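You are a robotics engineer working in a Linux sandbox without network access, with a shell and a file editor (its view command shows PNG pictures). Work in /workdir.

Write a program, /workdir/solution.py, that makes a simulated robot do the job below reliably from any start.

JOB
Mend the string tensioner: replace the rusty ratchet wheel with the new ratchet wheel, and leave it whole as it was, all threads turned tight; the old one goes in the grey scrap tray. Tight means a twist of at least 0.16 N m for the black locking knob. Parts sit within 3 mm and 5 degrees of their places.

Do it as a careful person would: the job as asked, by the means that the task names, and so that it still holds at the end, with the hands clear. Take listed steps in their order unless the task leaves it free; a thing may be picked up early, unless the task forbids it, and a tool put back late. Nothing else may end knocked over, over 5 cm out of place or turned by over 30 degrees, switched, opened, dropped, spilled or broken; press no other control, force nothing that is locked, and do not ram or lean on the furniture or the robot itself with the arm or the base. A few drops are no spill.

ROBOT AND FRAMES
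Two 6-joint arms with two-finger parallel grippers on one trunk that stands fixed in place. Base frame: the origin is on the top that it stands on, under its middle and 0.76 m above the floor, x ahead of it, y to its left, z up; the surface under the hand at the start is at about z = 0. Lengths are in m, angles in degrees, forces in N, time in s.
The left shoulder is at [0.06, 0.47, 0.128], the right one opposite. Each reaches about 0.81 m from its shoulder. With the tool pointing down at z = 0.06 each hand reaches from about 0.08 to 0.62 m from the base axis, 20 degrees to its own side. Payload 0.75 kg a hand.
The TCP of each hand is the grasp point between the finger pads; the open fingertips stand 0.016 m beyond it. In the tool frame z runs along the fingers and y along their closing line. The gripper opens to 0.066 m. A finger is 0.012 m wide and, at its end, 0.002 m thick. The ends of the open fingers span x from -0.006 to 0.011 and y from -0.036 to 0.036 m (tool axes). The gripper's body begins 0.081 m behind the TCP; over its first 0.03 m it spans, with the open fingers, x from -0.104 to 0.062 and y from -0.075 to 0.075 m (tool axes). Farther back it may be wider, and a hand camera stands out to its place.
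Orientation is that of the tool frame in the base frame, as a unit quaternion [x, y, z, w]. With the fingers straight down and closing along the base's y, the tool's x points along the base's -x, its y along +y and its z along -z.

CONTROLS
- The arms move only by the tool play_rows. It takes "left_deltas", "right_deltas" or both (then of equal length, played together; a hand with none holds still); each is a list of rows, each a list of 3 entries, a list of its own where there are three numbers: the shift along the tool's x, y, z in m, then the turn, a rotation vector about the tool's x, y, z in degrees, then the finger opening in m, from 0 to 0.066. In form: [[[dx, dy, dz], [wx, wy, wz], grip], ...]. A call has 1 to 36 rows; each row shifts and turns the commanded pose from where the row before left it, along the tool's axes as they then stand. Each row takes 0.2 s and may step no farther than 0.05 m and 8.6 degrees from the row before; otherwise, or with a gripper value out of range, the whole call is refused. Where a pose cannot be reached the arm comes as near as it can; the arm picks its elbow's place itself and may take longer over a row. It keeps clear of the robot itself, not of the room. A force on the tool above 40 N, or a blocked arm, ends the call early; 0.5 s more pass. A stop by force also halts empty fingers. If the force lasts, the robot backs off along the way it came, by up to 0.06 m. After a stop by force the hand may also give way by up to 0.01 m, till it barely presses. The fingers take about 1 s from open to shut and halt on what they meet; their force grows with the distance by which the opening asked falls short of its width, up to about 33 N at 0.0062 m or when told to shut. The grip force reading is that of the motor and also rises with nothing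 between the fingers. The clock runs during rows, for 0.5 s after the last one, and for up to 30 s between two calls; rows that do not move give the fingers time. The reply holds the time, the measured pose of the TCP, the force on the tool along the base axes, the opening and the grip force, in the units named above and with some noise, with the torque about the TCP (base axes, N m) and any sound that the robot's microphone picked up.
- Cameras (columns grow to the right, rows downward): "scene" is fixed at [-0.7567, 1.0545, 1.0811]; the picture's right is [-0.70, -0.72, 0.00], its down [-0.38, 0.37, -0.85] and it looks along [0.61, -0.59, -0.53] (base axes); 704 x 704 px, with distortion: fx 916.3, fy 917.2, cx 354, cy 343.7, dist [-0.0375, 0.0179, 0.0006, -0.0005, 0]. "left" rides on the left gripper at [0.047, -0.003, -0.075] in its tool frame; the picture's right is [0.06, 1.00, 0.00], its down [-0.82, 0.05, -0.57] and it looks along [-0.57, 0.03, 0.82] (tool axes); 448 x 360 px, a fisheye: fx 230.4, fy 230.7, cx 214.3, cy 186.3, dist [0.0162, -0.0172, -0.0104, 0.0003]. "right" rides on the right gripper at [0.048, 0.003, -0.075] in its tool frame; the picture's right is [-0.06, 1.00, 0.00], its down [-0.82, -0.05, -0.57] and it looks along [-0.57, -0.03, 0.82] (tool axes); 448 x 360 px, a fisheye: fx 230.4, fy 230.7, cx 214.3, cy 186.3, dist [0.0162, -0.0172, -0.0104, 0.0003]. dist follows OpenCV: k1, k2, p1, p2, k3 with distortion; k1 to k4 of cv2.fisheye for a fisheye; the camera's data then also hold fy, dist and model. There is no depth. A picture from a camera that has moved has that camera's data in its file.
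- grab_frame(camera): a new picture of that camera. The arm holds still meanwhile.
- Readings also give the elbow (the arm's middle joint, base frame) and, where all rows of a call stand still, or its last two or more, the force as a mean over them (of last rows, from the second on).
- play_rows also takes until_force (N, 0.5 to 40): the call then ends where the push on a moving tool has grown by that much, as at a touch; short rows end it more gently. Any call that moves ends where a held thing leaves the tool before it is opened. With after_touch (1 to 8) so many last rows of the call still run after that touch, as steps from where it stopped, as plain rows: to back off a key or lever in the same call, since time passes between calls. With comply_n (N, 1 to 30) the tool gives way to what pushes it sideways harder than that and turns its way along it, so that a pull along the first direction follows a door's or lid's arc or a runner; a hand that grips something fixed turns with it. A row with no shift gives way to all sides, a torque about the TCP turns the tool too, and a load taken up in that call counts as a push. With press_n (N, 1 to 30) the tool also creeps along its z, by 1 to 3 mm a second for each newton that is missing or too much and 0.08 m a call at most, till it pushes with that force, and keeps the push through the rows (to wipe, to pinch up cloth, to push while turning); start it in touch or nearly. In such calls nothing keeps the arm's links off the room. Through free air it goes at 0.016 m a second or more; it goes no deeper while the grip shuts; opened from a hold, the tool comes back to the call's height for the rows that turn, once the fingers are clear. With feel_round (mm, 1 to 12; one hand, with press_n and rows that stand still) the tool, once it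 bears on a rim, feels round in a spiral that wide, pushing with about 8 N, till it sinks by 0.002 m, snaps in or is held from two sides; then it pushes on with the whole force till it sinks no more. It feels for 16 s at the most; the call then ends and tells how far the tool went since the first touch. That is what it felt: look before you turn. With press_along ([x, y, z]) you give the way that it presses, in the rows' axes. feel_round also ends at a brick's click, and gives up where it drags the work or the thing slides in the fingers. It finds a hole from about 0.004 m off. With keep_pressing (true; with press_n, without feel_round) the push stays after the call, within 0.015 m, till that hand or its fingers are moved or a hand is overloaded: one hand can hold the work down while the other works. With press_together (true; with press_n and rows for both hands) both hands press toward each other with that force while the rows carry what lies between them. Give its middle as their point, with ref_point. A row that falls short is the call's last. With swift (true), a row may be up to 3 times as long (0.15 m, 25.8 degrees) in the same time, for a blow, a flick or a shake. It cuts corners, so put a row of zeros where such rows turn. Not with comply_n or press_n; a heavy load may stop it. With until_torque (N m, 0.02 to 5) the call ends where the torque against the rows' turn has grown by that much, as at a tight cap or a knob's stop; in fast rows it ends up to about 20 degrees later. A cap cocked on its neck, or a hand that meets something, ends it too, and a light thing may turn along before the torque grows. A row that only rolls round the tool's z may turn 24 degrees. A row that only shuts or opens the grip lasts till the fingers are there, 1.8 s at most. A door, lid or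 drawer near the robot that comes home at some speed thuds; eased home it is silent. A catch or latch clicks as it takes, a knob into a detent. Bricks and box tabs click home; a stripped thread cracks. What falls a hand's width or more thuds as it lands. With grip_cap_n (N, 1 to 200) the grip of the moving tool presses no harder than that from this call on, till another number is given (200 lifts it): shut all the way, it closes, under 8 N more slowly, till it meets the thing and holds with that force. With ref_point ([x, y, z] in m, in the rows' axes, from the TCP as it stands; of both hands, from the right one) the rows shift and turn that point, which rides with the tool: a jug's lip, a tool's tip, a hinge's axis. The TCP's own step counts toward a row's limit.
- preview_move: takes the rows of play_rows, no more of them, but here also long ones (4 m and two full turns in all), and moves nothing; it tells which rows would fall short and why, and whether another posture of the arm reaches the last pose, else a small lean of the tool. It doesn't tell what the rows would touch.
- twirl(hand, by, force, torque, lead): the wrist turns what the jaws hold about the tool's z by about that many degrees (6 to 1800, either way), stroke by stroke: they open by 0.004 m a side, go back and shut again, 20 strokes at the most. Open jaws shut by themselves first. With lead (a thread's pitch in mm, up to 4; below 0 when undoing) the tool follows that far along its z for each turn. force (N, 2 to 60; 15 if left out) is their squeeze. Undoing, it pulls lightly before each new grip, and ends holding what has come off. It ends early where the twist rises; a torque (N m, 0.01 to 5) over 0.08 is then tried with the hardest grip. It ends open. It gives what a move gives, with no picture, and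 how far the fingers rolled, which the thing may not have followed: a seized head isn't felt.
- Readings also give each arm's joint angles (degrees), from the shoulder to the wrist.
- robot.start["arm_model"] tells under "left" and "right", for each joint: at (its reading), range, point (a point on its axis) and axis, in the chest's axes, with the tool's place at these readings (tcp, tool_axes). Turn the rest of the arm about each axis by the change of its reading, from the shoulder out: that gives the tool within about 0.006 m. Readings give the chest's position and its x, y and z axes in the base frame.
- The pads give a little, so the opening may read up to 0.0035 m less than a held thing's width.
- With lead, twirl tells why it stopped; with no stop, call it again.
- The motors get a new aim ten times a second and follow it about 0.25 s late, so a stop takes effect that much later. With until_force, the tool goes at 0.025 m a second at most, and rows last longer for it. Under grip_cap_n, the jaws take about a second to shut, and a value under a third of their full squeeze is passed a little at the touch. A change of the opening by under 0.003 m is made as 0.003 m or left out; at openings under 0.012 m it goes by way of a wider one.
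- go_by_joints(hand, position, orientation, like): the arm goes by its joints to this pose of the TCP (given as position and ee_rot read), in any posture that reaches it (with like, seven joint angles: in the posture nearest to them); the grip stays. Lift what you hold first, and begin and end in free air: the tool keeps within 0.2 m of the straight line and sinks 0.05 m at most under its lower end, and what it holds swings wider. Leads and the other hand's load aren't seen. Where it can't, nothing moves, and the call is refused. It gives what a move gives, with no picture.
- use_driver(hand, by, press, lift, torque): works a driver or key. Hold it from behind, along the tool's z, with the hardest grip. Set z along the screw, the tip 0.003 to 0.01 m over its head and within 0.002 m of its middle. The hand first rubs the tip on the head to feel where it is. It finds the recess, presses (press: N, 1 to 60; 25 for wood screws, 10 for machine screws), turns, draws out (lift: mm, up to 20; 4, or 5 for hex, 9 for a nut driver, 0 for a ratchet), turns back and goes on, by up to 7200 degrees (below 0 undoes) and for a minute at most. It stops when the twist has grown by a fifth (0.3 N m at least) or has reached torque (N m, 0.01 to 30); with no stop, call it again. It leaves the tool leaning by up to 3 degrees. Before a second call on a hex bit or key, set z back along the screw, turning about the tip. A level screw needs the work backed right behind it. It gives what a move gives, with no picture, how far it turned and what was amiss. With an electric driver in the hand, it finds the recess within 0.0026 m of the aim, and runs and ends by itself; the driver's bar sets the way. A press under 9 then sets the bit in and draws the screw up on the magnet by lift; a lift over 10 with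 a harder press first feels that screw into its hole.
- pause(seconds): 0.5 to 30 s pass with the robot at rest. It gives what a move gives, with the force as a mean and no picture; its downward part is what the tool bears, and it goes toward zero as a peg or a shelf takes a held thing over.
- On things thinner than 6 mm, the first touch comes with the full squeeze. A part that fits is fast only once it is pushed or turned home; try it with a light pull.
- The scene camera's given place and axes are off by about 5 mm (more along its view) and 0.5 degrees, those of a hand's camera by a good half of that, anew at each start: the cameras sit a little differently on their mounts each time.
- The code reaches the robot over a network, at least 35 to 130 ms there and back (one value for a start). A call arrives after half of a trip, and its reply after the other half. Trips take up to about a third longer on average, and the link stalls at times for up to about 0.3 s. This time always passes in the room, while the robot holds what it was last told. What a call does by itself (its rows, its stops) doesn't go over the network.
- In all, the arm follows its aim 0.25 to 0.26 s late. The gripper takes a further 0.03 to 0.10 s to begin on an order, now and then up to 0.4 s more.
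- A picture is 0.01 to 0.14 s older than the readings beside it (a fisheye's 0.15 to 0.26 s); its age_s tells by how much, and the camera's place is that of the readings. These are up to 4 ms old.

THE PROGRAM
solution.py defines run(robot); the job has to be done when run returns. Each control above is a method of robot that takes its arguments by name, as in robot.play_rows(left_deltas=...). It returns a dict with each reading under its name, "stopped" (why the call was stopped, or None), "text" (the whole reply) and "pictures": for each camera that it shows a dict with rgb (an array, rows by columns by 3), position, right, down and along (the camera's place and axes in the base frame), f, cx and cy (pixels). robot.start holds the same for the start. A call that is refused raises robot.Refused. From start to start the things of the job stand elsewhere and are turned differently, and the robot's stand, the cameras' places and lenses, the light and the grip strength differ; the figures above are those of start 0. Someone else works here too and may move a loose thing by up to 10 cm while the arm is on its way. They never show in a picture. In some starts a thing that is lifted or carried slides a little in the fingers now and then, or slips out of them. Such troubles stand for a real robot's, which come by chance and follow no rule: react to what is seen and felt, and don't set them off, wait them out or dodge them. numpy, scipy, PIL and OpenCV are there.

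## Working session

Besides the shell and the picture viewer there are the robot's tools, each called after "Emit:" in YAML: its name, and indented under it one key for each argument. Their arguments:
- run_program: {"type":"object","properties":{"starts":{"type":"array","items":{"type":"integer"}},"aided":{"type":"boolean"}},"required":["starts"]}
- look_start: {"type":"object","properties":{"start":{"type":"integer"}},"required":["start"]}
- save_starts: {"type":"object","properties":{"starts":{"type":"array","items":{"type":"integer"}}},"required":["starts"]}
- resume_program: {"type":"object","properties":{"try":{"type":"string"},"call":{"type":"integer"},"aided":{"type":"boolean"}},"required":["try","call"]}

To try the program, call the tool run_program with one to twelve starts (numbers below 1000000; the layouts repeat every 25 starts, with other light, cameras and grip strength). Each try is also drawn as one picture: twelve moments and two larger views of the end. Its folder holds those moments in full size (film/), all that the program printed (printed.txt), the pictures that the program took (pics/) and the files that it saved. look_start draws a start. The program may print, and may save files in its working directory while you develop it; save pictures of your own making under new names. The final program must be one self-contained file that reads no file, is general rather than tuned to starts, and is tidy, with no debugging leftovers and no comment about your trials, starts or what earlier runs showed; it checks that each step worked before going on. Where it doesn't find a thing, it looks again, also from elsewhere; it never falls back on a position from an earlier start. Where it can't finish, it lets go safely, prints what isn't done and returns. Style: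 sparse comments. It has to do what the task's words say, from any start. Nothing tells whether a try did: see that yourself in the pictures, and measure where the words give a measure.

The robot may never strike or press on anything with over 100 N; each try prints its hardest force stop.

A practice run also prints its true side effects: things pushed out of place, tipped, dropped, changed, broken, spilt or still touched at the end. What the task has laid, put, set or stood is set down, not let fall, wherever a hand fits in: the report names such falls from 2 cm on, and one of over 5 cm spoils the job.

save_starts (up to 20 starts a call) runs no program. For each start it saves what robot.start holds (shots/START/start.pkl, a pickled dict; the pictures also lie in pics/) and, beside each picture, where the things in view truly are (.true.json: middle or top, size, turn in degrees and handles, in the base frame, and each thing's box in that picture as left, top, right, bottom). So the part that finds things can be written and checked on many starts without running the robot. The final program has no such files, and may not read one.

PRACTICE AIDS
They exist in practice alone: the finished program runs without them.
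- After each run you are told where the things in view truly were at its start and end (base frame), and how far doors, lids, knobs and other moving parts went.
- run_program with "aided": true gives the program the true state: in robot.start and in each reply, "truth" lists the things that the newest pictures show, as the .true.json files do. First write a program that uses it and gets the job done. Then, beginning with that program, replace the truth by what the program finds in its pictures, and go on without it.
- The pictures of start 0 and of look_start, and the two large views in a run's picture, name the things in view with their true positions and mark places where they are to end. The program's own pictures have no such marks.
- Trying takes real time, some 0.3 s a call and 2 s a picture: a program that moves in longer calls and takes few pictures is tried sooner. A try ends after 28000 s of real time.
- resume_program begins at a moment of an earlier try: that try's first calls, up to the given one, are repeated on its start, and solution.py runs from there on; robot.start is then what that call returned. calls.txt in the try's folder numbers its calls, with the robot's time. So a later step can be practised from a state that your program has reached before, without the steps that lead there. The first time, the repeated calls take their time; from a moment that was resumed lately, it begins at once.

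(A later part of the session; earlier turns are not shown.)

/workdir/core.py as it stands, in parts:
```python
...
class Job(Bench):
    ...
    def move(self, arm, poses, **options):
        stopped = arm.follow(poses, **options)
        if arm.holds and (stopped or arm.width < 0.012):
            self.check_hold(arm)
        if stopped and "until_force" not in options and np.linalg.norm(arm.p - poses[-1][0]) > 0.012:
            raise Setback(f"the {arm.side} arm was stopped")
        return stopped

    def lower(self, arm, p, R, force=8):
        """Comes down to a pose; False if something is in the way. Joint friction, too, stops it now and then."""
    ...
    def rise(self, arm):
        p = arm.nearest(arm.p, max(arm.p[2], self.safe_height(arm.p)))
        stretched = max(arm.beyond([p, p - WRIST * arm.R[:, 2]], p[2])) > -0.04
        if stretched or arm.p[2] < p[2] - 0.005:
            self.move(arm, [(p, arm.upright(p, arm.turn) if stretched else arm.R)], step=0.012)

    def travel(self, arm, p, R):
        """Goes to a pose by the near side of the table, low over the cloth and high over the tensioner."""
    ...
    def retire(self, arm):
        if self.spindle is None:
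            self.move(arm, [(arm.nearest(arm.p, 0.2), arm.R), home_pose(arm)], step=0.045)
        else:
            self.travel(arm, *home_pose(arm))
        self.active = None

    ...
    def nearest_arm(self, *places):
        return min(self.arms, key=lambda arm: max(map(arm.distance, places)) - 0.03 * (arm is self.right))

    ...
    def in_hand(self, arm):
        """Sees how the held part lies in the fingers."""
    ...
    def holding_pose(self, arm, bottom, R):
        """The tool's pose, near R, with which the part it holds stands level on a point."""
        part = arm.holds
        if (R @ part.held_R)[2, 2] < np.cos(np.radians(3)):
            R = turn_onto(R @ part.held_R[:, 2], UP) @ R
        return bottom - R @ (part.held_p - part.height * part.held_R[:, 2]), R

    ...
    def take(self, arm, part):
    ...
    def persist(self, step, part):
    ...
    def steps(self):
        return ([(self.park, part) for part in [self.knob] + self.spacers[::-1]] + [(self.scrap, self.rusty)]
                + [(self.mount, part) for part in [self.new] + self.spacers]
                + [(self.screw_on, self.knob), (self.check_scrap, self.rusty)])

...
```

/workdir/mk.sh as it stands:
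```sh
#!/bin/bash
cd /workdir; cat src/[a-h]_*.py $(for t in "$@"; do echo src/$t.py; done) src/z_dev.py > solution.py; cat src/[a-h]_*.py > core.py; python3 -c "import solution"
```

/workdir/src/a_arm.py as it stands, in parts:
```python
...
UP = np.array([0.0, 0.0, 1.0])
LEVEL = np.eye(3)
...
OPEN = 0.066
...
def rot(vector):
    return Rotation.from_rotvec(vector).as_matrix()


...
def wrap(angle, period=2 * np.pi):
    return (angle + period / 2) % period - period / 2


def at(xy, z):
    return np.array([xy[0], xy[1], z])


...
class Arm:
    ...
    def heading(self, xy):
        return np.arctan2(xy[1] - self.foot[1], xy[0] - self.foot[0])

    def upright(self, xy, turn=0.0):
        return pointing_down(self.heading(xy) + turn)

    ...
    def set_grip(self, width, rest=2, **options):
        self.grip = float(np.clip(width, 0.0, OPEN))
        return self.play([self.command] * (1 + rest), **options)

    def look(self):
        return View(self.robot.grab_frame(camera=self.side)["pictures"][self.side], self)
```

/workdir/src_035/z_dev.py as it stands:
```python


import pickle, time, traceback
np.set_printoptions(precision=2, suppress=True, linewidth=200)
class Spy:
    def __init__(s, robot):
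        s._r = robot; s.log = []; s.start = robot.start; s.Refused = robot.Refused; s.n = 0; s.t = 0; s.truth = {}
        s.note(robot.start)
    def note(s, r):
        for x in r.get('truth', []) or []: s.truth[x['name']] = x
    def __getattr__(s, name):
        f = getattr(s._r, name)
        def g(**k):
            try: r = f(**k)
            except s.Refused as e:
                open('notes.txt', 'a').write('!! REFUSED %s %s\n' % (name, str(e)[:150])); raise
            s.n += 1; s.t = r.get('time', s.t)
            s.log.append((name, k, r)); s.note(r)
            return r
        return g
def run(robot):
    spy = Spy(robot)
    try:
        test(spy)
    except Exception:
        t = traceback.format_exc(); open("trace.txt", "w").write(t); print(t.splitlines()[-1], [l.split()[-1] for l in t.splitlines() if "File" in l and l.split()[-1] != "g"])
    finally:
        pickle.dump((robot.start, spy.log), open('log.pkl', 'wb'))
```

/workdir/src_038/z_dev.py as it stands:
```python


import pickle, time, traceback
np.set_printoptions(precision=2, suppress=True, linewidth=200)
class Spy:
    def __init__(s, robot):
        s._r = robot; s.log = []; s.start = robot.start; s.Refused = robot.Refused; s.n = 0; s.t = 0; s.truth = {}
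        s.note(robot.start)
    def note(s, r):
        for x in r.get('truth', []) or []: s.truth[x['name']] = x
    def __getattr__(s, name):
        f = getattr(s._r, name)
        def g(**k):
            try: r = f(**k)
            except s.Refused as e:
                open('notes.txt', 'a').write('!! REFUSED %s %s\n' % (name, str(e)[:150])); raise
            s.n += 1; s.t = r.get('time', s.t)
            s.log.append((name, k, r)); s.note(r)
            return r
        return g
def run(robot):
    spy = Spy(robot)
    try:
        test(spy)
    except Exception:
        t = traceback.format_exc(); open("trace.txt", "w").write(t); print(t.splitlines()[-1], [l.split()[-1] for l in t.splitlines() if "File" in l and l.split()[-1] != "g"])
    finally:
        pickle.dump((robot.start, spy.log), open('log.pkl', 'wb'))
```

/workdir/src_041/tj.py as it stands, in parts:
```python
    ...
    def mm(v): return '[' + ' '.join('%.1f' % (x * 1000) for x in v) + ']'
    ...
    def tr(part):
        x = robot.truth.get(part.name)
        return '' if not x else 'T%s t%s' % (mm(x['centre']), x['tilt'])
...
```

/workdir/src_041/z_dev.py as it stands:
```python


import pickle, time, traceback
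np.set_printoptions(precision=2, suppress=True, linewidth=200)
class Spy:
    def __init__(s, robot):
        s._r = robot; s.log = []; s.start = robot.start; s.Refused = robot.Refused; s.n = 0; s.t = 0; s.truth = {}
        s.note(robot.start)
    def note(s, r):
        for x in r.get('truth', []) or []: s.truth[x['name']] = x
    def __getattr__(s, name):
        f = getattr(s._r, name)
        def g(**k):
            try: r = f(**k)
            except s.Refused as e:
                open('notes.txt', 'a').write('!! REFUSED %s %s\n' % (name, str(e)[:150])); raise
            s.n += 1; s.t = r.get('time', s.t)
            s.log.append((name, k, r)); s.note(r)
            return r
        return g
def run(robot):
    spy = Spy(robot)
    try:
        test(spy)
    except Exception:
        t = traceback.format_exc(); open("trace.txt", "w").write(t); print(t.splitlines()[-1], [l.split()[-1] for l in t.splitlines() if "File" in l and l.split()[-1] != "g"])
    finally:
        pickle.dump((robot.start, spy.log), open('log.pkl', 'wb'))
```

```bash
cd /workdir; grep -n "=====" runs/040_start109/notes.txt runs/040_start1037/notes.txt | cut -c1-160; ls runs/040_start109 runs/040_start1037; cat runs/041_start112/printed.txt | head -30; cat src/e_things.py
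```

```text
runs/040_start109/notes.txt:20: 89   197 persist ===== 1 black locking knob T[103.0 -226.0 13.0] t0
runs/040_start109/notes.txt:28:108   225 persist ===== 2 red hand wheel T[62.0 -167.0 9.0] t0
runs/040_start109/notes.txt:37:130   258 persist ===== 3 white nylon collar T[144.0 -266.0 8.0] t0
runs/040_start109/notes.txt:44:147   285 persist ===== 4 blue drum half T[147.0 -163.0 7.0] t0
runs/040_start109/notes.txt:51:164   312 persist ===== 5 brass drum half T[228.0 -210.0 7.0] t0
runs/040_start109/notes.txt:58:181   342 persist ===== 6 rusty ratchet wheel T[315.0 -300.0 12.0] t0
runs/040_start109/notes.txt:76:225   418 persist ===== 7 new ratchet wheel T[230.0 -52.0 38.0] t0
runs/040_start109/notes.txt:88:248   456 persist ===== 8 brass drum half T[230.0 -52.0 52.0] t0
runs/040_start109/notes.txt:98:267   486 persist ===== 9 blue drum half T[230.0 -52.0 66.0] t0
runs/040_start109/notes.txt:110:291   522 persist ===== 10 white nylon collar T[230.0 -52.0 81.0] t0
runs/040_start109/notes.txt:122:317   561 persist ===== 11 red hand wheel T[230.0 -52.0 98.0] t0
runs/040_start109/notes.txt:170:425   740 persist ===== 12 black locking knob T[230.0 -52.0 120.0] t0
runs/040_start109/notes.txt:172:431   750 persist ===== 13 rusty ratchet wheel T[315.0 -300.0 12.0] t0
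runs/040_start1037/notes.txt:20: 99   219 persist ===== 1 black locking knob T[112.0 -262.0 13.0] t0
runs/040_start1037/notes.txt:27:116   244 persist ===== 2 red hand wheel T[231.0 16.0 9.0] t0
runs/040_start1037/notes.txt:34:133   271 persist ===== 3 white nylon collar T[196.0 76.0 8.0] t0
runs/040_start1037/notes.txt:41:150   300 persist ===== 4 blue drum half T[319.0 -454.0 7.0] t0
runs/040_start1037/notes.txt:49:169   333 persist ===== 5 brass drum half T[249.0 -245.0 7.0] t0
runs/040_start1037/notes.txt:57:188   363 persist ===== 6 rusty ratchet wheel T[238.0 -351.0 12.0] t0
runs/040_start1037/notes.txt:82:244   458 persist ===== 7 new ratchet wheel T[195.0 -134.0 38.0] t0
runs/040_start1037/notes.txt:97:281   522 persist ===== 8 brass drum half T[195.0 -134.0 52.0] t0
runs/040_start1037/notes.txt:107:304   567 persist ===== 9 blue drum half T[195.0 -134.0 66.0] t0
runs/040_start1037/notes.txt:121:331   608 persist ===== 10 white nylon collar T[195.0 -134.0 81.0] t0
runs/040_start1037/notes.txt:133:358   650 persist ===== 11 red hand wheel T[195.0 -134.0 98.0] t0
runs/040_start1037/notes.txt:158:429   791 persist ===== 12 black locking knob T[195.0 -136.0 120.0] t0
runs/040_start1037/notes.txt:160:435   801 persist ===== 13 rusty ratchet wheel T[238.0 -351.0 12.0] t0
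runs/040_start1037:
calls.txt
film
film.png
log.pkl
notes.txt
pics
printed.txt
solution.py
state_040.pkl
state_099.pkl
state_116.pkl
state_133.pkl
state_150.pkl
state_169.pkl
state_188.pkl
state_244.pkl
state_281.pkl
state_304.pkl
state_331.pkl
state_358.pkl
state_429.pkl
state_435.pkl
truth.pkl
truth_done.pkl

runs/040_start109:
calls.txt
film
film.png
log.pkl
notes.txt
pics
printed.txt
solution.py
state_040.pkl
state_089.pkl
state_108.pkl
state_130.pkl
state_147.pkl
state_164.pkl
state_181.pkl
state_225.pkl
state_248.pkl
state_267.pkl
state_291.pkl
state_317.pkl
state_425.pkl
state_431.pkl
truth.pkl
truth_done.pkl
Trying again: the brass drum half is not where it should be.
Trying again: the black locking knob is not where it should be.
Trying again: the black locking knob is held askew.
Trying again: the black locking knob is not where it should be.
Trying again: the right arm cannot reach [0.218 0.037 0.074].
Trying again: the right arm cannot reach [0.218 0.037 0.074].
Trying again: the right arm cannot reach [0.218 0.036 0.074].
Trying again: the right arm cannot reach [0.218 0.036 0.074].
Stopped, as the right arm cannot reach [0.218 0.036 0.074]. Not done: the knob is not tightened.


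CHROMA = np.array([[1, -1, 0], [1, 1, -2]], np.float32).T / np.sqrt([2, 6], dtype=np.float32)
GREY = (-0.02, -0.1)
GLARE = 245
BORE = ring(0.0052)
LEANINGS = [rot(at(0.65 * toward(yaw), 0.0)) for yaw in np.radians(np.arange(0, 360, 60))]
SPINDLE_TIP = 0.121
BODY, SWING = 0.07, 0.135  # how far behind the TCP the gripper's body begins, and how wide it swings


class Part:
    """A round part. Its pose (p, R) is that of the middle of its top face, or of its underside if it is upended."""

    def __init__(self, name, seat, height, radius, depth, face, colour, outlines, shades=(0.4, 5.0), fade=0.6):
        self.name, self.seat, self.height, self.radius = name, seat, height, radius
        self.face, self.colour, self.shades = face, np.array(colour, np.float32), shades
        self.fade = fade  # the least share of its colour that it shows; below 0 where it mirrors the warm cloth
        # Where its top lies in the hand. The knob, which has no hole, sits on the wrist's axis.
        self.grip = TIPS * [face[0] > 0, 0, 1] - UP * depth
        self.outlines, self.details = outlines, [[outline] for outline in outlines]
        self.p, self.R, self.lost, self.upended = None, LEVEL, False, False
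        self.held_p, self.held_R = self.grip, DOWN

    def tool_at(self, R):
        """Where the TCP holds the part by its rim, with the tool in these axes."""
        depth = 0.007 - 0.004 * abs(self.R[:, 2] @ R[:, 0])
        return self.p - depth * self.R[:, 2] - R @ (self.grip + UP * 0.007)

    @property
    def under_wrist(self):
        """The place over which the wrist has to be to take the part, which may lie tilted."""
        return self.p + WRIST * (self.R[:, 2] - UP)

    def hull(self, p, R, margin=0.0):
        rim = ring(self.radius + margin).points[::4]
        return p + np.vstack([rim, rim - UP * self.height]) @ R.T

    def likeness(self, rgb, washed=1.0):
        """How well colours match the part's, however bright, and washed out to this share."""
        chroma = np.log(rgb + 12) @ CHROMA
        share = np.clip(chroma @ self.colour / (self.colour @ self.colour), washed * self.fade, 1.3)
        return np.exp(-0.5 * ((chroma - share[..., None] * self.colour) ** 2).sum(-1) / 0.12 ** 2)

    def face_colours(self, view, p, R):
        points = np.stack([p + ring(0.01).points * r / 0.01 @ R.T for r in np.linspace(*self.face, 4)])
        seen = view.sample(view.free, points, cv2.INTER_NEAREST) > 0
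        return view.sample(view.rgb, points)[seen] if seen.mean() > 0.4 else None

    def face_match(self, view, p, R):
        rgb = self.face_colours(view, p, R)
        if rgb is None:
            return 0.0
        with_sheen = self.likeness(rgb, np.interp(rgb.min(1), [90, 180], [1.0, 0.25]))
        return float(np.maximum(with_sheen, 0.5 * (rgb.max(1) > GLARE)).mean())

    def shade_match(self, view, p, R):
        """Whether the face is about as light as the part's, beside the rest of the picture."""
        rgb = self.face_colours(view, p, R)
        shade = 1.0 if rgb is None else (np.median(rgb.mean(1)) + 1) / (np.median(view.gray) + 1)
        return min(1.0, shade / self.shades[0], self.shades[1] / shade)

    def fit(self, views, p, R, spread, reach=8):
        """The nearby pose that the views bear out best, and how well, from 0 to 1."""
        p, R, borne, seen = fit_outline(views, self.outlines[self.upended], p, R, spread, reach)
        in_shadow = R[2, 2] < 0.3
        colour = 1.0 if in_shadow else max(self.face_match(view, p, R) for view in views)
        return p, R, borne * min(1.0, colour / 0.5, seen / 0.5)

    def fit_details(self, views, p, R, spread):
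        fits = [fit_outline(views, outline, p, R, spread, 4) for outline in self.details[self.upended]]
        return max(fits, key=lambda fit: fit[2])[:3]

    def turned_over(self):
        part = copy.copy(self)
        part.upended = not self.upended
        return part

    def fit_loose(self, views, starts, reach=8, either_way=True):
        """The best pose near any of some poses, its score, and whether the part is upended in it."""
        found = []
        for part in [self, self.turned_over()][:len(self.outlines) if either_way else 1]:
            p, R, score = max((part.fit(views, p, R, [0.004] * 3 + [0.15, 0.15, 0], reach) for p, R in starts),
                              key=lambda fit: fit[2])
            borne = part.fit_details(views, p, R, [0.001] * 3 + [0, 0, 0.04])[2]
            evidence = borne * np.sqrt(part.details[part.upended][0].visible)
            found.append((evidence, p, R, min(score, 1.3 * borne), part.upended))
        return max(found, key=lambda fit: fit[0])[1:]

    def candidates(self, view, count=5):
        """Places that look like the part's face."""
        z = self.height + 0.006
        grid = Grid(view.t[:2] - 1.3 * (view.t[2] - z), view.t[:2] + 1.3 * (view.t[2] - z), 0.0015)
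        points = grid.points(z)
        seen = (view.sample(view.free, points, cv2.INTER_NEAREST) > 0).astype(np.float32)
        rgb = cv2.GaussianBlur(view.sample(view.rgb, points), (0, 0), 0.7)
        light = np.log(rgb.mean(2) + 12)
        slope = np.hypot(*np.gradient(light))
        even = (self.likeness(rgb) / (1 + (slope / 0.08) ** 2)).astype(np.float32)
        distance = np.hypot(*np.mgrid[-25:26, -25:26]) * grid.cell

        def mean(image, inner, outer):
            kernel = ((distance >= inner) & (distance <= outer)).astype(np.float32)
            return cv2.filter2D(image * seen, -1, kernel / kernel.sum(), borderType=cv2.BORDER_CONSTANT)

        score = mean(even, *self.face) - 0.5 * mean(even, self.radius + 0.003, self.radius + 0.009)
        if self.face[0]:
            score *= 0.6 + np.clip(mean(light, 0.007, 0.011) - mean(light, 0.0, 0.005), 0.0, 0.8)
        score *= mean(seen, 0.0, 0.012) > 0.95
        return [at(xy, z) for xy, value in peaks(score, grid, count) if value > 0.1]

    def seek(self, view, leanings=()):
        """Poses, with their scores, in which the part may be lying somewhere in a view."""
        found, lies = [], [(z, LEVEL) for z in (0.0, 0.01, 0.02)] + [(z, R) for z in (0.012, 0.035) for R in leanings]
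        for place in self.candidates(view):
            facing = unit(view.t - place)
            starts = [(view.on_level(view.project(place), self.height + z), R)
                      for z, R in lies if facing @ R[:, 2] > 0.45]
            p, R, score, _ = self.fit_loose([view], starts, either_way=len(leanings) > 0)
            if p[2] > self.height - 0.012 and facing @ R[:, 2] > 0.45:
                found.append((p, R, score * self.shade_match(view, p, R)))
        return sorted(found, key=lambda fit: -fit[2])


class Ratchet(Part):
    """A wheel that is found by its blurred rim, and then placed more exactly by its single teeth."""

    def __init__(self, name, colour, fade):
        hub, yaws = BORE + ring(0.0134), np.radians(np.arange(0, 18, 3))
        super().__init__(name, 0.03, 0.015, 0.026, 0.0125, (0.007, 0.021), colour,
                         [hub + ring(0.0246, -0.0043, rough=0.001), BORE + ring(0.0248, rough=0.001)], fade=fade)
        self.details = [[hub + saw((0.0266, 0.0236), -0.0038, 20, yaw) for yaw in yaws],
                        [BORE + saw((0.0236, 0.0266), 0.0, 20, yaw) for yaw in yaws]]

    def fit(self, views, p, R, spread, reach=8):
        p, R, score = super().fit(views, p, R, spread, reach)
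        if score > 0.3:
            p, R, _ = self.fit_details(views, p, R, spread[:5] + [0.04])
        return p, R, score


def make_parts():
    stepped = BORE + ring(0.0193) + ring(0.0239, -0.0048) + ring(0.0236, -0.014, 1)
    plain = BORE + ring(0.0237, 0.0, -1) + ring(0.0238, -0.01, 1)
    return (
        Ratchet("rusty ratchet wheel", (0.23, 0.2), 0.6),
        Ratchet("new ratchet wheel", (-0.07, -0.12), -0.6),
        Part("brass drum half", 0.045, 0.014, 0.024, 0.0125, (0.007, 0.017), (0.19, 0.78), [stepped, plain]),
        Part("blue drum half", 0.059, 0.014, 0.024, 0.0115, (0.007, 0.021), (-0.4, -0.8), [plain, stepped]),
        Part("white nylon collar", 0.073, 0.016, 0.013, 0.0125, (0.0068, 0.0112), GREY,
             [BORE + ring(0.0128, 0.0, -1) + ring(0.0129, -0.016, 1)], shades=(1.8, 20.0)),
        Part("red hand wheel", 0.089, 0.018, 0.0255, 0.014, (0.007, 0.022), (0.67, 0.32),
             [BORE + ring(0.0254, 0.0, -1) + ring(0.0256, -0.0126, 1)]),
        Part("black locking knob", 0.108, 0.025, 0.0167, 0.0135, (0.0, 0.014), GREY,
             [ring(0.0165, 0.0, -1) + ring(0.0159, 0.0, 1) + ring(0.0161, -0.0176, 1)], shades=(0.01, 0.8)))


class Box:
    """A flat thing on the table, known by its upper edge: a rectangle, or an oval if it has no corners."""

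    def __init__(self, name, length, width, height, side=0, corner=None):
        self.name, self.size, self.height = name, np.array([length, width]), height
        self.outline = rectangle(length, width, side, corner) if corner else oval(length, width)
        self.edge = rectangle(length, width) if corner else self.outline
        self.p, self.R, self.lost = None, LEVEL, False

    @property
    def yaw(self):
        return np.arctan2(self.R[1, 0], self.R[0, 0])

    @property
    def rim(self):
        return self.p + self.edge.points @ self.R.T

    def fit(self, views, p, R, reach=6):
        p, R, borne, seen = fit_outline(views, self.outline, p, R, [0.003, 0.003, 0, 0, 0, 0.04], reach)
        return p, R, borne * min(1.0, seen * len(views) / 0.4)

    def distance(self, xy, margin=0.0):
        local = (np.asarray(xy)[..., :2] - self.p[:2]) @ self.R[:2, :2]
        return np.linalg.norm(np.maximum(np.abs(local) - self.size / 2 - margin, 0.0), axis=-1)

    def seek(self, views, around, span):
        """Poses within span of a place, with their scores, the best first."""
        grid = Grid(around[:2] - span - self.size[0], around[:2] + span + self.size[0], 0.002)
        edges = [sum(maps) for maps in zip(*(level_edges(view, grid, self.height) for view in views))]
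        near = np.hypot(grid.x - around[0], grid.y - around[1]) < span
        guesses = []
        for yaw in np.radians(np.arange(0, 180, 3)):
            votes, seen = outline_votes(edges, grid, self.edge, yaw)
            guesses += [(score, tuple(xy), yaw) for xy, score in peaks(near * votes / (seen + 0.5), grid, 2, 0.03)]
        distinct = []
        for _, xy, yaw in sorted(guesses, reverse=True):
            if len(distinct) < 8 and all(apart(xy, a) > 0.012 or abs(wrap(yaw - b, np.pi)) > 0.15 for a, b in distinct):
                distinct.append((xy, yaw))
        return sorted((self.fit(views, at(xy, self.height), rot(UP * yaw)) for xy, yaw in distinct),
                      key=lambda fit: -fit[2])


def find_racket(views):
    """Points on the rim of the racket's head and along its shaft, if it is in sight."""
    head = Box("racket's head", 0.25, 0.198, 0.012)
    head.p, head.R, score = head.seek(views, np.array([0.4, 0.3]), 0.22)[0]
    if score < 0.5:
        return []
    sides = line([0.135, -0.0033, 0], [0.33, -0.0033, 0]) + line([0.33, 0.0033, 0], [0.135, 0.0033, 0])
    p, R, _, _ = max((fit_outline(views, sides, head.p, head.R @ rot(UP * turn), [0, 0.002, 0.003, 0, 0, 0.04], 10)
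                      for turn in (0.0, np.pi)), key=lambda fit: fit[2])
    return [head.rim, p + sides.points @ R.T]


class Leaflet:
    """The tall card that leans back behind the tensioner. Its pose is that of its foot's middle, x pointing back."""

    HALF, HEIGHT, LEAN, MARGIN = 0.21, 0.265, 0.5, 0.015

    def __init__(self, bare, views):
        p, R = self.guess(bare, views)
        end, slope = np.array([0.0, self.HALF, 0.0]), np.array([self.LEAN, 0.0, 1.0])
        edges = [line(a, b, gap=0.01) for a, b in
                 ((-end, end), (end, end + self.HEIGHT * slope), (-end + self.HEIGHT * slope, -end))]
        self.p, self.R, _, _ = max((fit_outline(views, edges[0] + edges[1] + edges[2], p + R @ [0, y, 0], R,
                                                [0.02, 0.02, 0, 0, 0, 0.07], reach=16)
                                    for y in np.linspace(-0.045, 0.045, 7)), key=lambda fit: fit[2])
        self.points = self.p + np.array([z * slope + k * (1 + self.MARGIN / self.HALF) * end
                                         for z in np.arange(0.0, self.HEIGHT, 0.01)
                                         for k in np.linspace(-1, 1, 31)]) @ self.R.T

    def guess(self, bare, views):
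        """A rough pose, from the cloth that the card hides."""
        cloth = np.float32(2.0 * bare - (sum(view.flat_seen for view in views) > 1))[::5, ::5]
        grid = TABLE.coarser(5)
        window, guesses = Grid((-0.26, -0.26), (0.261, 0.261), grid.cell).points(0.0), []
        for yaw in np.radians(np.arange(-40, 41, 2)):
            back, along, _ = np.moveaxis(window @ rot(UP * yaw), 2, 0)
            card = (np.abs(along) < self.HALF) & (back > 0.03) & (back < 0.13)
            rim = (np.abs(along) < self.HALF + 0.04) & (back > -0.015) & (back < 0.13) & ~card
            scores = cv2.filter2D(cloth, -1, rim / rim.sum() - card / card.sum(), borderType=cv2.BORDER_CONSTANT)
            guesses += [(score, tuple(xy), yaw) for xy, score in peaks(scores, grid, 1)]
        _, xy, yaw = max(guesses)
        return at(xy, 0.0), rot(UP * yaw)

    def headroom(self, xy):
        """How high the TCP has to be at a place for the hand to turn all round clear of the card."""
        back, along = np.moveaxis((np.asarray(xy)[..., :2] - self.p[:2]) @ self.R[:2, :2], -1, 0)
        aside = np.clip(np.abs(along) - self.HALF - self.MARGIN, 0.0, SWING)
        height = np.minimum((back + np.sqrt(SWING ** 2 - aside ** 2)) / self.LEAN, self.HEIGHT)
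        return np.minimum(height - BODY, 8 * (SWING - aside))
```

```bash
cd /workdir; cat > src/x1.py <<'EOF'

RESUME='/workdir/runs/040_start1037/state_358.pkl'
LIMIT = 10
def experiment(job, robot, note, mm, tr):
    knob = job.knob
    arm = job.nearest_arm(knob.p)
    job.take(arm, knob)
    spot = at(knob.p + [0.0, 0.0, 0], 0.0)
    R = arm.R @ rot([0, np.radians(40), 0])
    p = spot + UP * 0.026
    job.move(arm, [(p + UP * 0.03, R)], step=0.01)
    job.move(arm, [(p, R)], step=0.004, until_force=8)
    arm.holds = None
    arm.set_grip(OPEN)
    job.move(arm, [(arm.p - 0.04 * arm.R[:, 2], arm.R)], step=0.015)
    job.rise(arm)
    arm.look()
    note('TIPPED', tr(knob))
    knob.p = at(spot, knob.height); knob.R = LEVEL
    for step, part in job.steps()[11:]: job.persist(step, part)
    job.retire(job.active)
    print('done')
EOF
./mk.sh tj x1
```

```text
(no output)
```

Emit:
resume_program:
  try: "040_start1037"
  call: 358
  aided: true

```text
start 1037: the program ran to its end; ended at 916 s after 151 calls; force stops 1, the hardest at 45 N; side effects: none; picture: runs/043_start1037/film.png
truly, at the start (base frame, m): tensioner base middle [0.195, -0.133, 0.061], turned -123.0 degrees; new ratchet wheel middle [0.151, 0.239, 0.016], turned -133.0 degrees; brass drum half middle [0.195, -0.133, 0.052], turned -123.0 degrees; blue drum half middle [0.195, -0.133, 0.066], turned -123.0 degrees; white nylon collar middle [0.195, -0.133, 0.081], turned -123.0 degrees; red hand wheel middle [0.195, -0.133, 0.098], turned -123.0 degrees; black locking knob middle [0.195, -0.133, 0.12], turned -123.0 degrees; rusty ratchet wheel middle [0.195, -0.133, 0.038], turned -123.0 degrees; winder scrap top [0.24, -0.353, 0.004], turned -77.0 degrees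; string hook middle [0.303, 0.553, 0.006], turned 96.0 degrees; stringing awl middle [0.296, 0.617, 0.006], turned 70.0 degrees; grey scrap tray middle [0.24, -0.353, 0.016], turned -77.0 degrees; tensioner leaflet middle [0.434, -0.091, 0.133], turned -91.0 degrees; purple racket string middle [0.54, 0.407, 0.001]; torn-off packet strip middle [0.515, 0.614, 0.0], its own corners [[0.564, 0.589, 0.0], [0.569, 0.608, 0.0], [0.465, 0.638, 0.0], [0.46, 0.62, 0.0]], 100% lying open; clipper lever middle [0.408, 0.722, 0.013], turned to -0.0 degrees (shut 0.0, open 16.0)
truly, at the end (base frame, m): tensioner base middle [0.195, -0.134, 0.061], turned -123.0 degrees; new ratchet wheel middle [0.195, -0.134, 0.038], turned 9.0 degrees; brass drum half middle [0.195, -0.134, 0.052], turned -123.0 degrees; blue drum half middle [0.195, -0.134, 0.066], turned -124.0 degrees; white nylon collar middle [0.195, -0.134, 0.081], turned -123.0 degrees; red hand wheel middle [0.195, -0.134, 0.098], turned -124.0 degrees; black locking knob middle [0.195, -0.134, 0.12], turned -114.0 degrees; rusty ratchet wheel middle [0.238, -0.351, 0.012], turned -167.0 degrees; winder scrap top [0.24, -0.353, 0.004], turned -77.0 degrees; grey scrap tray middle [0.24, -0.353, 0.016], turned -77.0 degrees; spare part board middle [0.148, 0.209, 0.01], turned -70.0 degrees; string hook middle [0.303, 0.553, 0.006], turned 96.0 degrees; stringing awl middle [0.296, 0.617, 0.006], turned 70.0 degrees; tensioner leaflet middle [0.434, -0.091, 0.133], turned -91.0 degrees; purple racket string middle [0.54, 0.407, 0.001]; torn-off packet strip middle [0.515, 0.614, 0.0], its own corners [[0.564, 0.589, 0.0], [0.569, 0.608, 0.0], [0.465, 0.638, 0.0], [0.46, 0.62, 0.0]], 100% lying open
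truly, parts that move: clipper lever turns from 0 (shut) to 16 (open) degrees: -0 at the start, -0 to -0 on the way, -0 at the end
Trying again: the black locking knob is not where it should be.
done
```

```bash
cd /workdir; cat runs/043_start1037/notes.txt | cut -c1-220
```

```text
364   657 refit black loc [109.0 -257.4 26.0] tilt [0.0 0.0] moved 0.1 q 0.75 T[112.0 -262.0 13.0] t0
366   661 lower True off [-0.9 -0.5 1.9] F [0. 1. 5.]
367   661 refit black loc [108.7 -257.9 25.8] tilt [0.0 0.0] moved 0.6 q 0.77 T[112.0 -262.0 13.0] t0
367   661 reach_round right [-0.3 0.0 2.0] pitch -0
372   669 send in row 7 (he force on the tool passed  [104.4 -257.8 67.1] F [ 0. -1.  6.]
375   672 send in row 2 (he force on the tool changed [103.8 -257.8 68.4] F [-0. -1.  8.]
379   677 TIPPED T[100.0 -274.0 13.0] t0
382   680 !! refit the black locking knob is not where it should be q 0.14
398   712 confirm black loc [98.1 -270.5 31.1] True q 0.76 T[100.0 -274.0 13.0] t0
398   712 search black locking knob [97.4 -269.5 24.8] T[100.0 -274.0 13.0] t0
398   712 recover ok
404   721 refit black loc [97.1 -269.5 26.0] tilt [0.0 0.0] moved 1.2 q 0.72 T[100.0 -274.0 13.0] t0
406   725 lower True off [-2.0 -0.1 1.0] F [-0.  1.  5.]
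407   725 refit black loc [97.0 -269.7 25.6] tilt [0.0 0.0] moved 0.4 q 0.74 T[100.0 -274.0 13.0] t0
407   725 reach_round right [-1.6 -1.2 1.7] pitch -3
413   734 in_hand black loc [187.6 -127.2 167.3] held [-1.9 0.3 1.8] tilt [-3.0 0.1] w 32.5 F [-2. -9. -4.] q 0.75 T[194.0 -134.0 155.0] t1
414   736 aim off [0.6 0.0 1.1]
416   739 send in row 6 (he force on the tool changed [188.6 -130.8 150.7] F [-0.  0.  6.]
418   740 in_hand black loc [190.1 -129.0 146.8] held [-1.8 0.4 1.6] tilt [-3.3 0.3] w 32.5 F [-0. -0.  7.] q 0.72 T[197.0 -136.0 133.0] t1
420   742 in_hand black loc [190.9 -129.4 163.1] held [-1.9 0.4 1.7] tilt [-3.4 0.5] w 32.5 F [ 0.  1. -5.] q 0.73 T[198.0 -136.0 150.0] t1
424   752 aim off [-0.4 0.3 1.8]
426   755 send in row 6 (he force on the tool changed [188.1 -129.8 150.3] F [0. 1. 4.]
428   756 in_hand black loc [189.2 -127.6 146.1] held [-2.0 0.5 1.6] tilt [-5.1 0.6] w 32.5 F [-0.  1.  4.] q 0.73 T[196.0 -135.0 133.0] t2
430   758 in_hand black loc [189.5 -127.6 163.9] held [-2.0 0.4 1.8] tilt [-5.1 0.7] w 32.5 F [-0.  0. -6.] q 0.69 T[196.0 -134.0 151.0] t2
436   773 aim off [0.2 -0.5 1.1]
438   775 send in row 6 (he force on the tool changed [189.8 -131.2 150.2] F [-0. -0.  5.]
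440   777 in_hand black loc [191.4 -128.8 146.3] held [-2.0 0.5 1.7] tilt [-6.0 0.9] w 32.5 F [-0.  0.  6.] q 0.74 T[198.0 -136.0 133.0] t2
442   778 in_hand black loc [191.0 -129.2 162.3] held [-2.0 0.5 1.6] tilt [-6.0 1.0] w 32.5 F [ 0.  0. -6.] q 0.71 T[197.0 -136.0 149.0] t2
449   796 aim off [-1.0 0.1 -0.7]
451   798 send in row 4 (he force on the tool changed [186.5 -129.9 149.7] F [1. 1. 3.]
453   799 in_hand black loc [187.8 -127.4 145.7] held [-2.2 0.6 1.4] tilt [-8.4 1.1] w 32.5 F [1. 1. 3.] q 0.77 T[194.0 -134.0 132.0] t3
455   802 send in row 6 (he force on the tool changed [186.3 -130.0 144.4] F [-0. -0.  6.]
457   804 in_hand black loc [187.9 -127.8 140.7] held [-2.0 0.6 1.7] tilt [-5.6 1.4] w 32.5 F [-1. -1.  7.] q 0.75 T[195.0 -134.0 128.0] t0
458   807 roll [187.4 -127.2 143.6] F [1. 4. 1.] Tz 0.12 q6 165
464   820 aim off [0.1 -0.5 -0.1]
466   826 roll [187.8 -126.9 140.1] F [-2.  0.  4.] Tz 0.07 q6 164
470   837 roll [187.8 -126.1 138.0] F [-4. -3.  0.] Tz 0.12 q6 165
474   847 roll [187.9 -126.4 136.9] F [-2.  0. -0.] Tz 0.04 q6 165
478   857 roll [187.5 -126.3 135.7] F [-3.  1.  0.] Tz 0.01 q6 164
482   868 roll [187.8 -127.0 134.5] F [-1.  2. -2.] Tz 0.06 q6 164
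486   878 roll [187.9 -126.9 135.0] F [-1. -0. -0.] Tz 0.1 q6 165
491   887 send in row 3 (he torque grew by the amount [188.7 -127.4 135.5] F [-0. -1.  6.]
491   887 roll [188.7 -127.4 135.5] F [-0. -1.  6.] Tz 0.06 q6 -120
497   897 send in row 8 (he torque grew by the amount [187.2 -128.3 133.0] F [0. 0. 7.]
497   897 roll [187.2 -128.3 133.0] F [0. 0. 7.] Tz -0.09 q6 18
500   900 refit black loc [188.0 -127.6 133.4] tilt [0.0 0.0] moved 1.0 q 0.72 T[195.0 -134.0 120.0] t0
500   900 persist ===== 12 black locking knob T[195.0 -134.0 120.0] t0
506   910 confirm rusty rat [237.6 -343.0 19.6] True q 0.65 T[238.0 -351.0 12.0] t0
506   910 persist ===== 13 rusty ratchet wheel T[238.0 -351.0 12.0] t0
```

```bash
cd /workdir; cat > src/x1.py <<'EOF'

RESUME='/workdir/runs/040_start1037/state_358.pkl'
LIMIT = 10
def experiment(job, robot, note, mm, tr):
    knob = job.knob
    arm = job.nearest_arm(knob.p)
    old = knob.p.copy()
    job.take(arm, knob)
    base = job.base
    # a point just outside the base's short end, on the side of the right arm
    ends = [base.p + base.R @ np.array([s * (base.size[0] / 2 + 0.006), y, 0]) for s in (1, -1) for y in (-0.035, 0.035)]
    spot = min(ends, key=lambda p: p[1] + 0.3 * p[0])
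    note('spot', mm(spot), mm(base.p))
    R = arm.upright(spot, wrap(base.yaw + np.pi / 2 - arm.heading(spot), np.pi))
    job.travel(arm, *job.holding_pose(arm, spot + UP * 0.04, R))
    job.in_hand(arm)
    job.lower(arm, *job.holding_pose(arm, spot + UP * 0.001, R))
    arm.holds = None
    arm.set_grip(OPEN)
    job.move(arm, [(arm.p - 0.05 * arm.R[:, 2], arm.R)], step=0.015)
    arm.look()
    job.rise(arm)
    note('TIPPED', tr(knob))
    knob.p = old; knob.R = LEVEL
    for step, part in job.steps()[11:]: job.persist(step, part)
    job.retire(job.active)
    print('done')
EOF
./mk.sh tj x1
```

```text
(no output)
```

Emit:
resume_program:
  try: "040_start1037"
  call: 358
  aided: true

```text
start 1037: the program ran to its end; ended at 971 s after 150 calls; force stops 0; side effects: none; picture: runs/044_start1037/film.png
truly, at the start (base frame, m): tensioner base middle [0.195, -0.133, 0.061], turned -123.0 degrees; new ratchet wheel middle [0.151, 0.239, 0.016], turned -133.0 degrees; brass drum half middle [0.195, -0.133, 0.052], turned -123.0 degrees; blue drum half middle [0.195, -0.133, 0.066], turned -123.0 degrees; white nylon collar middle [0.195, -0.133, 0.081], turned -123.0 degrees; red hand wheel middle [0.195, -0.133, 0.098], turned -123.0 degrees; black locking knob middle [0.195, -0.133, 0.12], turned -123.0 degrees; rusty ratchet wheel middle [0.195, -0.133, 0.038], turned -123.0 degrees; winder scrap top [0.24, -0.353, 0.004], turned -77.0 degrees; string hook middle [0.303, 0.553, 0.006], turned 96.0 degrees; stringing awl middle [0.296, 0.617, 0.006], turned 70.0 degrees; grey scrap tray middle [0.24, -0.353, 0.016], turned -77.0 degrees; tensioner leaflet middle [0.434, -0.091, 0.133], turned -91.0 degrees; purple racket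 string middle [0.54, 0.407, 0.001]; torn-off packet strip middle [0.515, 0.614, 0.0], its own corners [[0.564, 0.589, 0.0], [0.569, 0.608, 0.0], [0.465, 0.638, 0.0], [0.46, 0.62, 0.0]], 100% lying open; clipper lever middle [0.408, 0.722, 0.013], turned to -0.0 degrees (shut 0.0, open 16.0)
truly, at the end (base frame, m): tensioner base middle [0.195, -0.134, 0.061], turned -123.0 degrees; new ratchet wheel middle [0.195, -0.134, 0.038], turned 9.0 degrees; brass drum half middle [0.195, -0.134, 0.052], turned -123.0 degrees; blue drum half middle [0.195, -0.134, 0.066], turned -124.0 degrees; white nylon collar middle [0.195, -0.134, 0.081], turned -123.0 degrees; red hand wheel middle [0.195, -0.134, 0.098], turned -124.0 degrees; black locking knob middle [0.158, -0.25, 0.017], turned -33.0 degrees; rusty ratchet wheel middle [0.238, -0.351, 0.012], turned -167.0 degrees; winder scrap top [0.24, -0.353, 0.004], turned -77.0 degrees; grey scrap tray middle [0.24, -0.353, 0.016], turned -77.0 degrees; spare part board middle [0.148, 0.209, 0.01], turned -70.0 degrees; string hook middle [0.303, 0.553, 0.006], turned 96.0 degrees; purple racket string middle [0.54, 0.407, 0.001]; stringing awl middle [0.296, 0.617, 0.006], turned 70.0 degrees; tensioner leaflet middle [0.434, -0.091, 0.133], turned -91.0 degrees; green-grip racket middle [0.599, 0.294, 0.011], turned 86.0 degrees
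truly, parts that move: clipper lever turns from 0 (shut) to 16 (open) degrees: -0 at the start, -0 to -0 on the way, -0 at the end
Trying again: the black locking knob is not where it should be.
<run_path>.Trouble: the black locking knob was not found ['run', 'test', 'experiment', 'persist', 'recover', 'limited', 'search']
```

```bash
cd /workdir; cat runs/044_start1037/notes.txt | cut -c1-200
```

```text
364   657 refit black loc [109.1 -257.6 25.9] tilt [0.0 0.0] moved 0.1 q 0.75 T[112.0 -262.0 13.0] t0
366   661 lower True off [-1.3 -0.7 1.9] F [-0.  1.  5.]
367   661 refit black loc [109.1 -257.4 25.9] tilt [0.0 0.0] moved 0.2 q 0.75 T[112.0 -262.0 13.0] t0
367   661 reach_round right [-0.7 -0.1 2.1] pitch 0
370   666 spot [165.0 -230.7 19.0] [188.7 -127.2 19.0]
373   671 in_hand black loc [164.3 -231.1 84.7] held [-1.4 0.3 0.9] tilt [-0.8 0.0] w 32.9 F [-0. -1.  3.] q 0.66 T[167.0 -237.0 71.0] t1
375   675 send in row 10 the force on the tool change [164.8 -231.3 51.5] F [0. 1. 6.]
376   677 lower True off [-1.3 -0.3 3.2] F [0. 0. 6.]
380   682 TIPPED T[158.0 -250.0 17.0] t90
383   687 !! refit the black locking knob is not where it should be q 0.24
439   814 confirm black loc [222.1 -400.6 28.4] False q 0.29 T[158.0 -250.0 17.0] t90
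507   970 !! search the black locking knob was not found q 0.33
```

```bash
cd /workdir; grep -l "t9[0-9]\|t8[0-9]\|t7[0-9]" runs/*/notes.txt; echo; grep -h "check_hold" runs/*/notes.txt | awk '{print $5,$6,$7,$8}' | sort | uniq -c; echo; for f in runs/*/notes.txt; do if grep -q "!! check_hold" $f; then echo "$f inj=$(grep -c INJECTED $f) $(grep '!! check_hold' $f | awk '{print $1":"$6}' | tr '\n' ' ')"; fi; done
```

```text
runs/020_start24/notes.txt
runs/032_start37/notes.txt
runs/033_start37/notes.txt
runs/034_start1002/notes.txt
runs/034_start1015/notes.txt
runs/037_start1009/notes.txt
runs/037_start1011/notes.txt
runs/037_start1012/notes.txt
runs/037_start1014/notes.txt
runs/037_start1016/notes.txt
runs/038_start1007/notes.txt
runs/044_start1037/notes.txt

      1 the black locking knob
     42 the blue drum half
     43 the brass drum half
     29 the new ratchet wheel
     33 the rusty ratchet wheel

runs/022_start1/notes.txt inj=0 160:brass 
runs/022_start14/notes.txt inj=0 154:blue 
runs/022_start16/notes.txt inj=0 142:blue 
runs/022_start19/notes.txt inj=0 144:blue 
runs/022_start7/notes.txt inj=0 260:brass 
runs/023_start34/notes.txt inj=0 213:new 
runs/024_start62/notes.txt inj=0 175:rusty 
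runs/026_start82/notes.txt inj=0 140:blue 
runs/026_start83/notes.txt inj=0 177:rusty 283:blue 
runs/026_start86/notes.txt inj=0 209:new 
runs/028_start44/notes.txt inj=0 163:brass 
runs/028_start88/notes.txt inj=0 224:new 
runs/028_start89/notes.txt inj=0 200:new 
runs/028_start90/notes.txt inj=0 182:brass 
runs/030_start1000/notes.txt inj=1 142:blue 
runs/030_start1001/notes.txt inj=6 151:blue 179:brass 210:brass 256:rusty 284:rusty 357:new 
runs/030_start1002/notes.txt inj=4 186:rusty 230:new 298:brass 372:blue 
runs/030_start1003/notes.txt inj=2 198:new 250:brass 
runs/030_start1013/notes.txt inj=5 137:blue 165:blue 234:rusty 281:new 352:brass 
runs/030_start1015/notes.txt inj=1 139:blue 
runs/031_start88/notes.txt inj=0 201:blue 
runs/034_start1000/notes.txt inj=7 143:blue 171:blue 199:brass 237:rusty 271:rusty 320:new 390:brass 
runs/034_start1001/notes.txt inj=7 151:blue 179:brass 208:brass 260:rusty 288:rusty 337:new 437:blue 466:blue 
runs/034_start1002/notes.txt inj=4 181:rusty 228:new 286:brass 338:blue 
runs/034_start1003/notes.txt inj=2 212:new 261:brass 
runs/034_start1004/notes.txt inj=3 156:brass 220:new 269:brass 
runs/034_start1007/notes.txt inj=4 172:rusty 217:new 290:brass 476:blue 
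runs/034_start1013/notes.txt inj=5 138:blue 166:blue 233:rusty 283:new 331:new 495:brass 
runs/034_start1015/notes.txt inj=1 149:blue 281:brass 392:brass 499:blue 
runs/037_start1005/notes.txt inj=5 148:blue 179:blue 226:rusty 278:new 336:brass 
runs/037_start1006/notes.txt inj=1 178:rusty 
runs/037_start1007/notes.txt inj=3 172:rusty 213:new 284:brass 
runs/037_start1008/notes.txt inj=3 177:rusty 221:new 308:brass 357:brass 555:brass 
runs/037_start1009/notes.txt inj=3 180:rusty 264:brass 395:blue 
runs/037_start1010/notes.txt inj=6 143:blue 172:blue 240:rusty 290:rusty 345:new 417:brass 
runs/037_start1011/notes.txt inj=5 152:blue 200:brass 238:rusty 278:new 355:blue 
runs/037_start1012/notes.txt inj=5 141:blue 172:blue 200:brass 294:new 346:brass 520:blue 
runs/037_start1014/notes.txt inj=5 140:blue 178:brass 218:brass 274:rusty 305:rusty 
runs/037_start1016/notes.txt inj=5 139:blue 175:brass 194:brass 231:rusty 274:new 372:blue 595:black 
runs/038_start1006/notes.txt inj=4 177:rusty 214:rusty 262:new 335:brass 
runs/038_start1007/notes.txt inj=4 178:rusty 222:new 290:brass 387:blue 
runs/038_start1008/notes.txt inj=4 178:rusty 222:new 291:brass 423:blue 
runs/038_start1017/notes.txt inj=7 142:blue 173:blue 218:brass 254:rusty 285:rusty 367:new 462:brass 
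runs/038_start1018/notes.txt inj=6 144:blue 175:blue 203:brass 241:rusty 288:rusty 340:new 
runs/038_start1019/notes.txt inj=4 162:brass 201:rusty 246:new 307:brass 
```

```bash
cd /workdir; for f in runs/039_*/printed.txt runs/041_*/printed.txt; do echo "$f: $(grep -v mended $f | cut -c15-70 | tr '\n' '|')"; done; ls runs | sed 's/_.*//' | uniq -c
```

```text
runs/039_start100/printed.txt: 
runs/039_start101/printed.txt: the left arm cannot reach [ 0.178 -0.064  0.108].|
runs/039_start102/printed.txt: 
runs/039_start103/printed.txt: 
runs/039_start104/printed.txt: 
runs/039_start105/printed.txt: 
runs/039_start106/printed.txt: 
runs/039_start107/printed.txt: 
runs/039_start108/printed.txt: 
runs/039_start109/printed.txt: the red hand wheel is not where it should be.|the black locking knob did not go onto the spindle.|
runs/039_start110/printed.txt: 
runs/039_start111/printed.txt: the blue drum half is not where it should be.|
runs/041_start112/printed.txt: the brass drum half is not where it should be.|the black locking knob is not where it should be.|the black locking knob is held askew.|the black locking knob is not where it should be.|the right arm cannot reach [0.218 0.037 0.074].|the right arm cannot reach [0.218 0.037 0.074].|the right arm cannot reach [0.218 0.036 0.074].|the right arm cannot reach [0.218 0.036 0.074].|e right arm cannot reach [0.218 0.036 0.074]. Not done: |
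runs/041_start113/printed.txt: 
runs/041_start114/printed.txt: the blue drum half is not where it should be.|
runs/041_start115/printed.txt: the new ratchet wheel is held askew.|
runs/041_start116/printed.txt: 
runs/041_start117/printed.txt: 
runs/041_start118/printed.txt: 
runs/041_start119/printed.txt: 
runs/041_start120/printed.txt: 
runs/041_start121/printed.txt: 
runs/041_start122/printed.txt: 
runs/041_start123/printed.txt: 
      1 003
      3 004
      1 005
      1 006
      1 007
      1 008
      1 009
      1 010
      1 011
      7 012
      1 013
      1 014
      1 015
      4 016
      4 017
      6 018
      1 019
      1 020
      1 021
     12 022
     12 023
     12 024
      1 025
     12 026
     12 027
     12 028
      1 029
      6 030
      1 031
      1 032
      1 033
      8 034
      1 035
      1 036
     10 037
      6 038
     12 039
      8 040
     12 041
      1 043
      1 044
```

```bash
cd /workdir; ./mk.sh tj tf; cat brief.sh
```

```text
#!/bin/bash
for d in /workdir/runs/$1*; do echo "## $(basename $d)"; grep -E '!!|search|locate|twirl|PROBE|lower False' $d/notes.txt | cut -c1-${2:-170} | head -${3:-9}; tail -1 $d/notes.txt | cut -c1-130; done
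```

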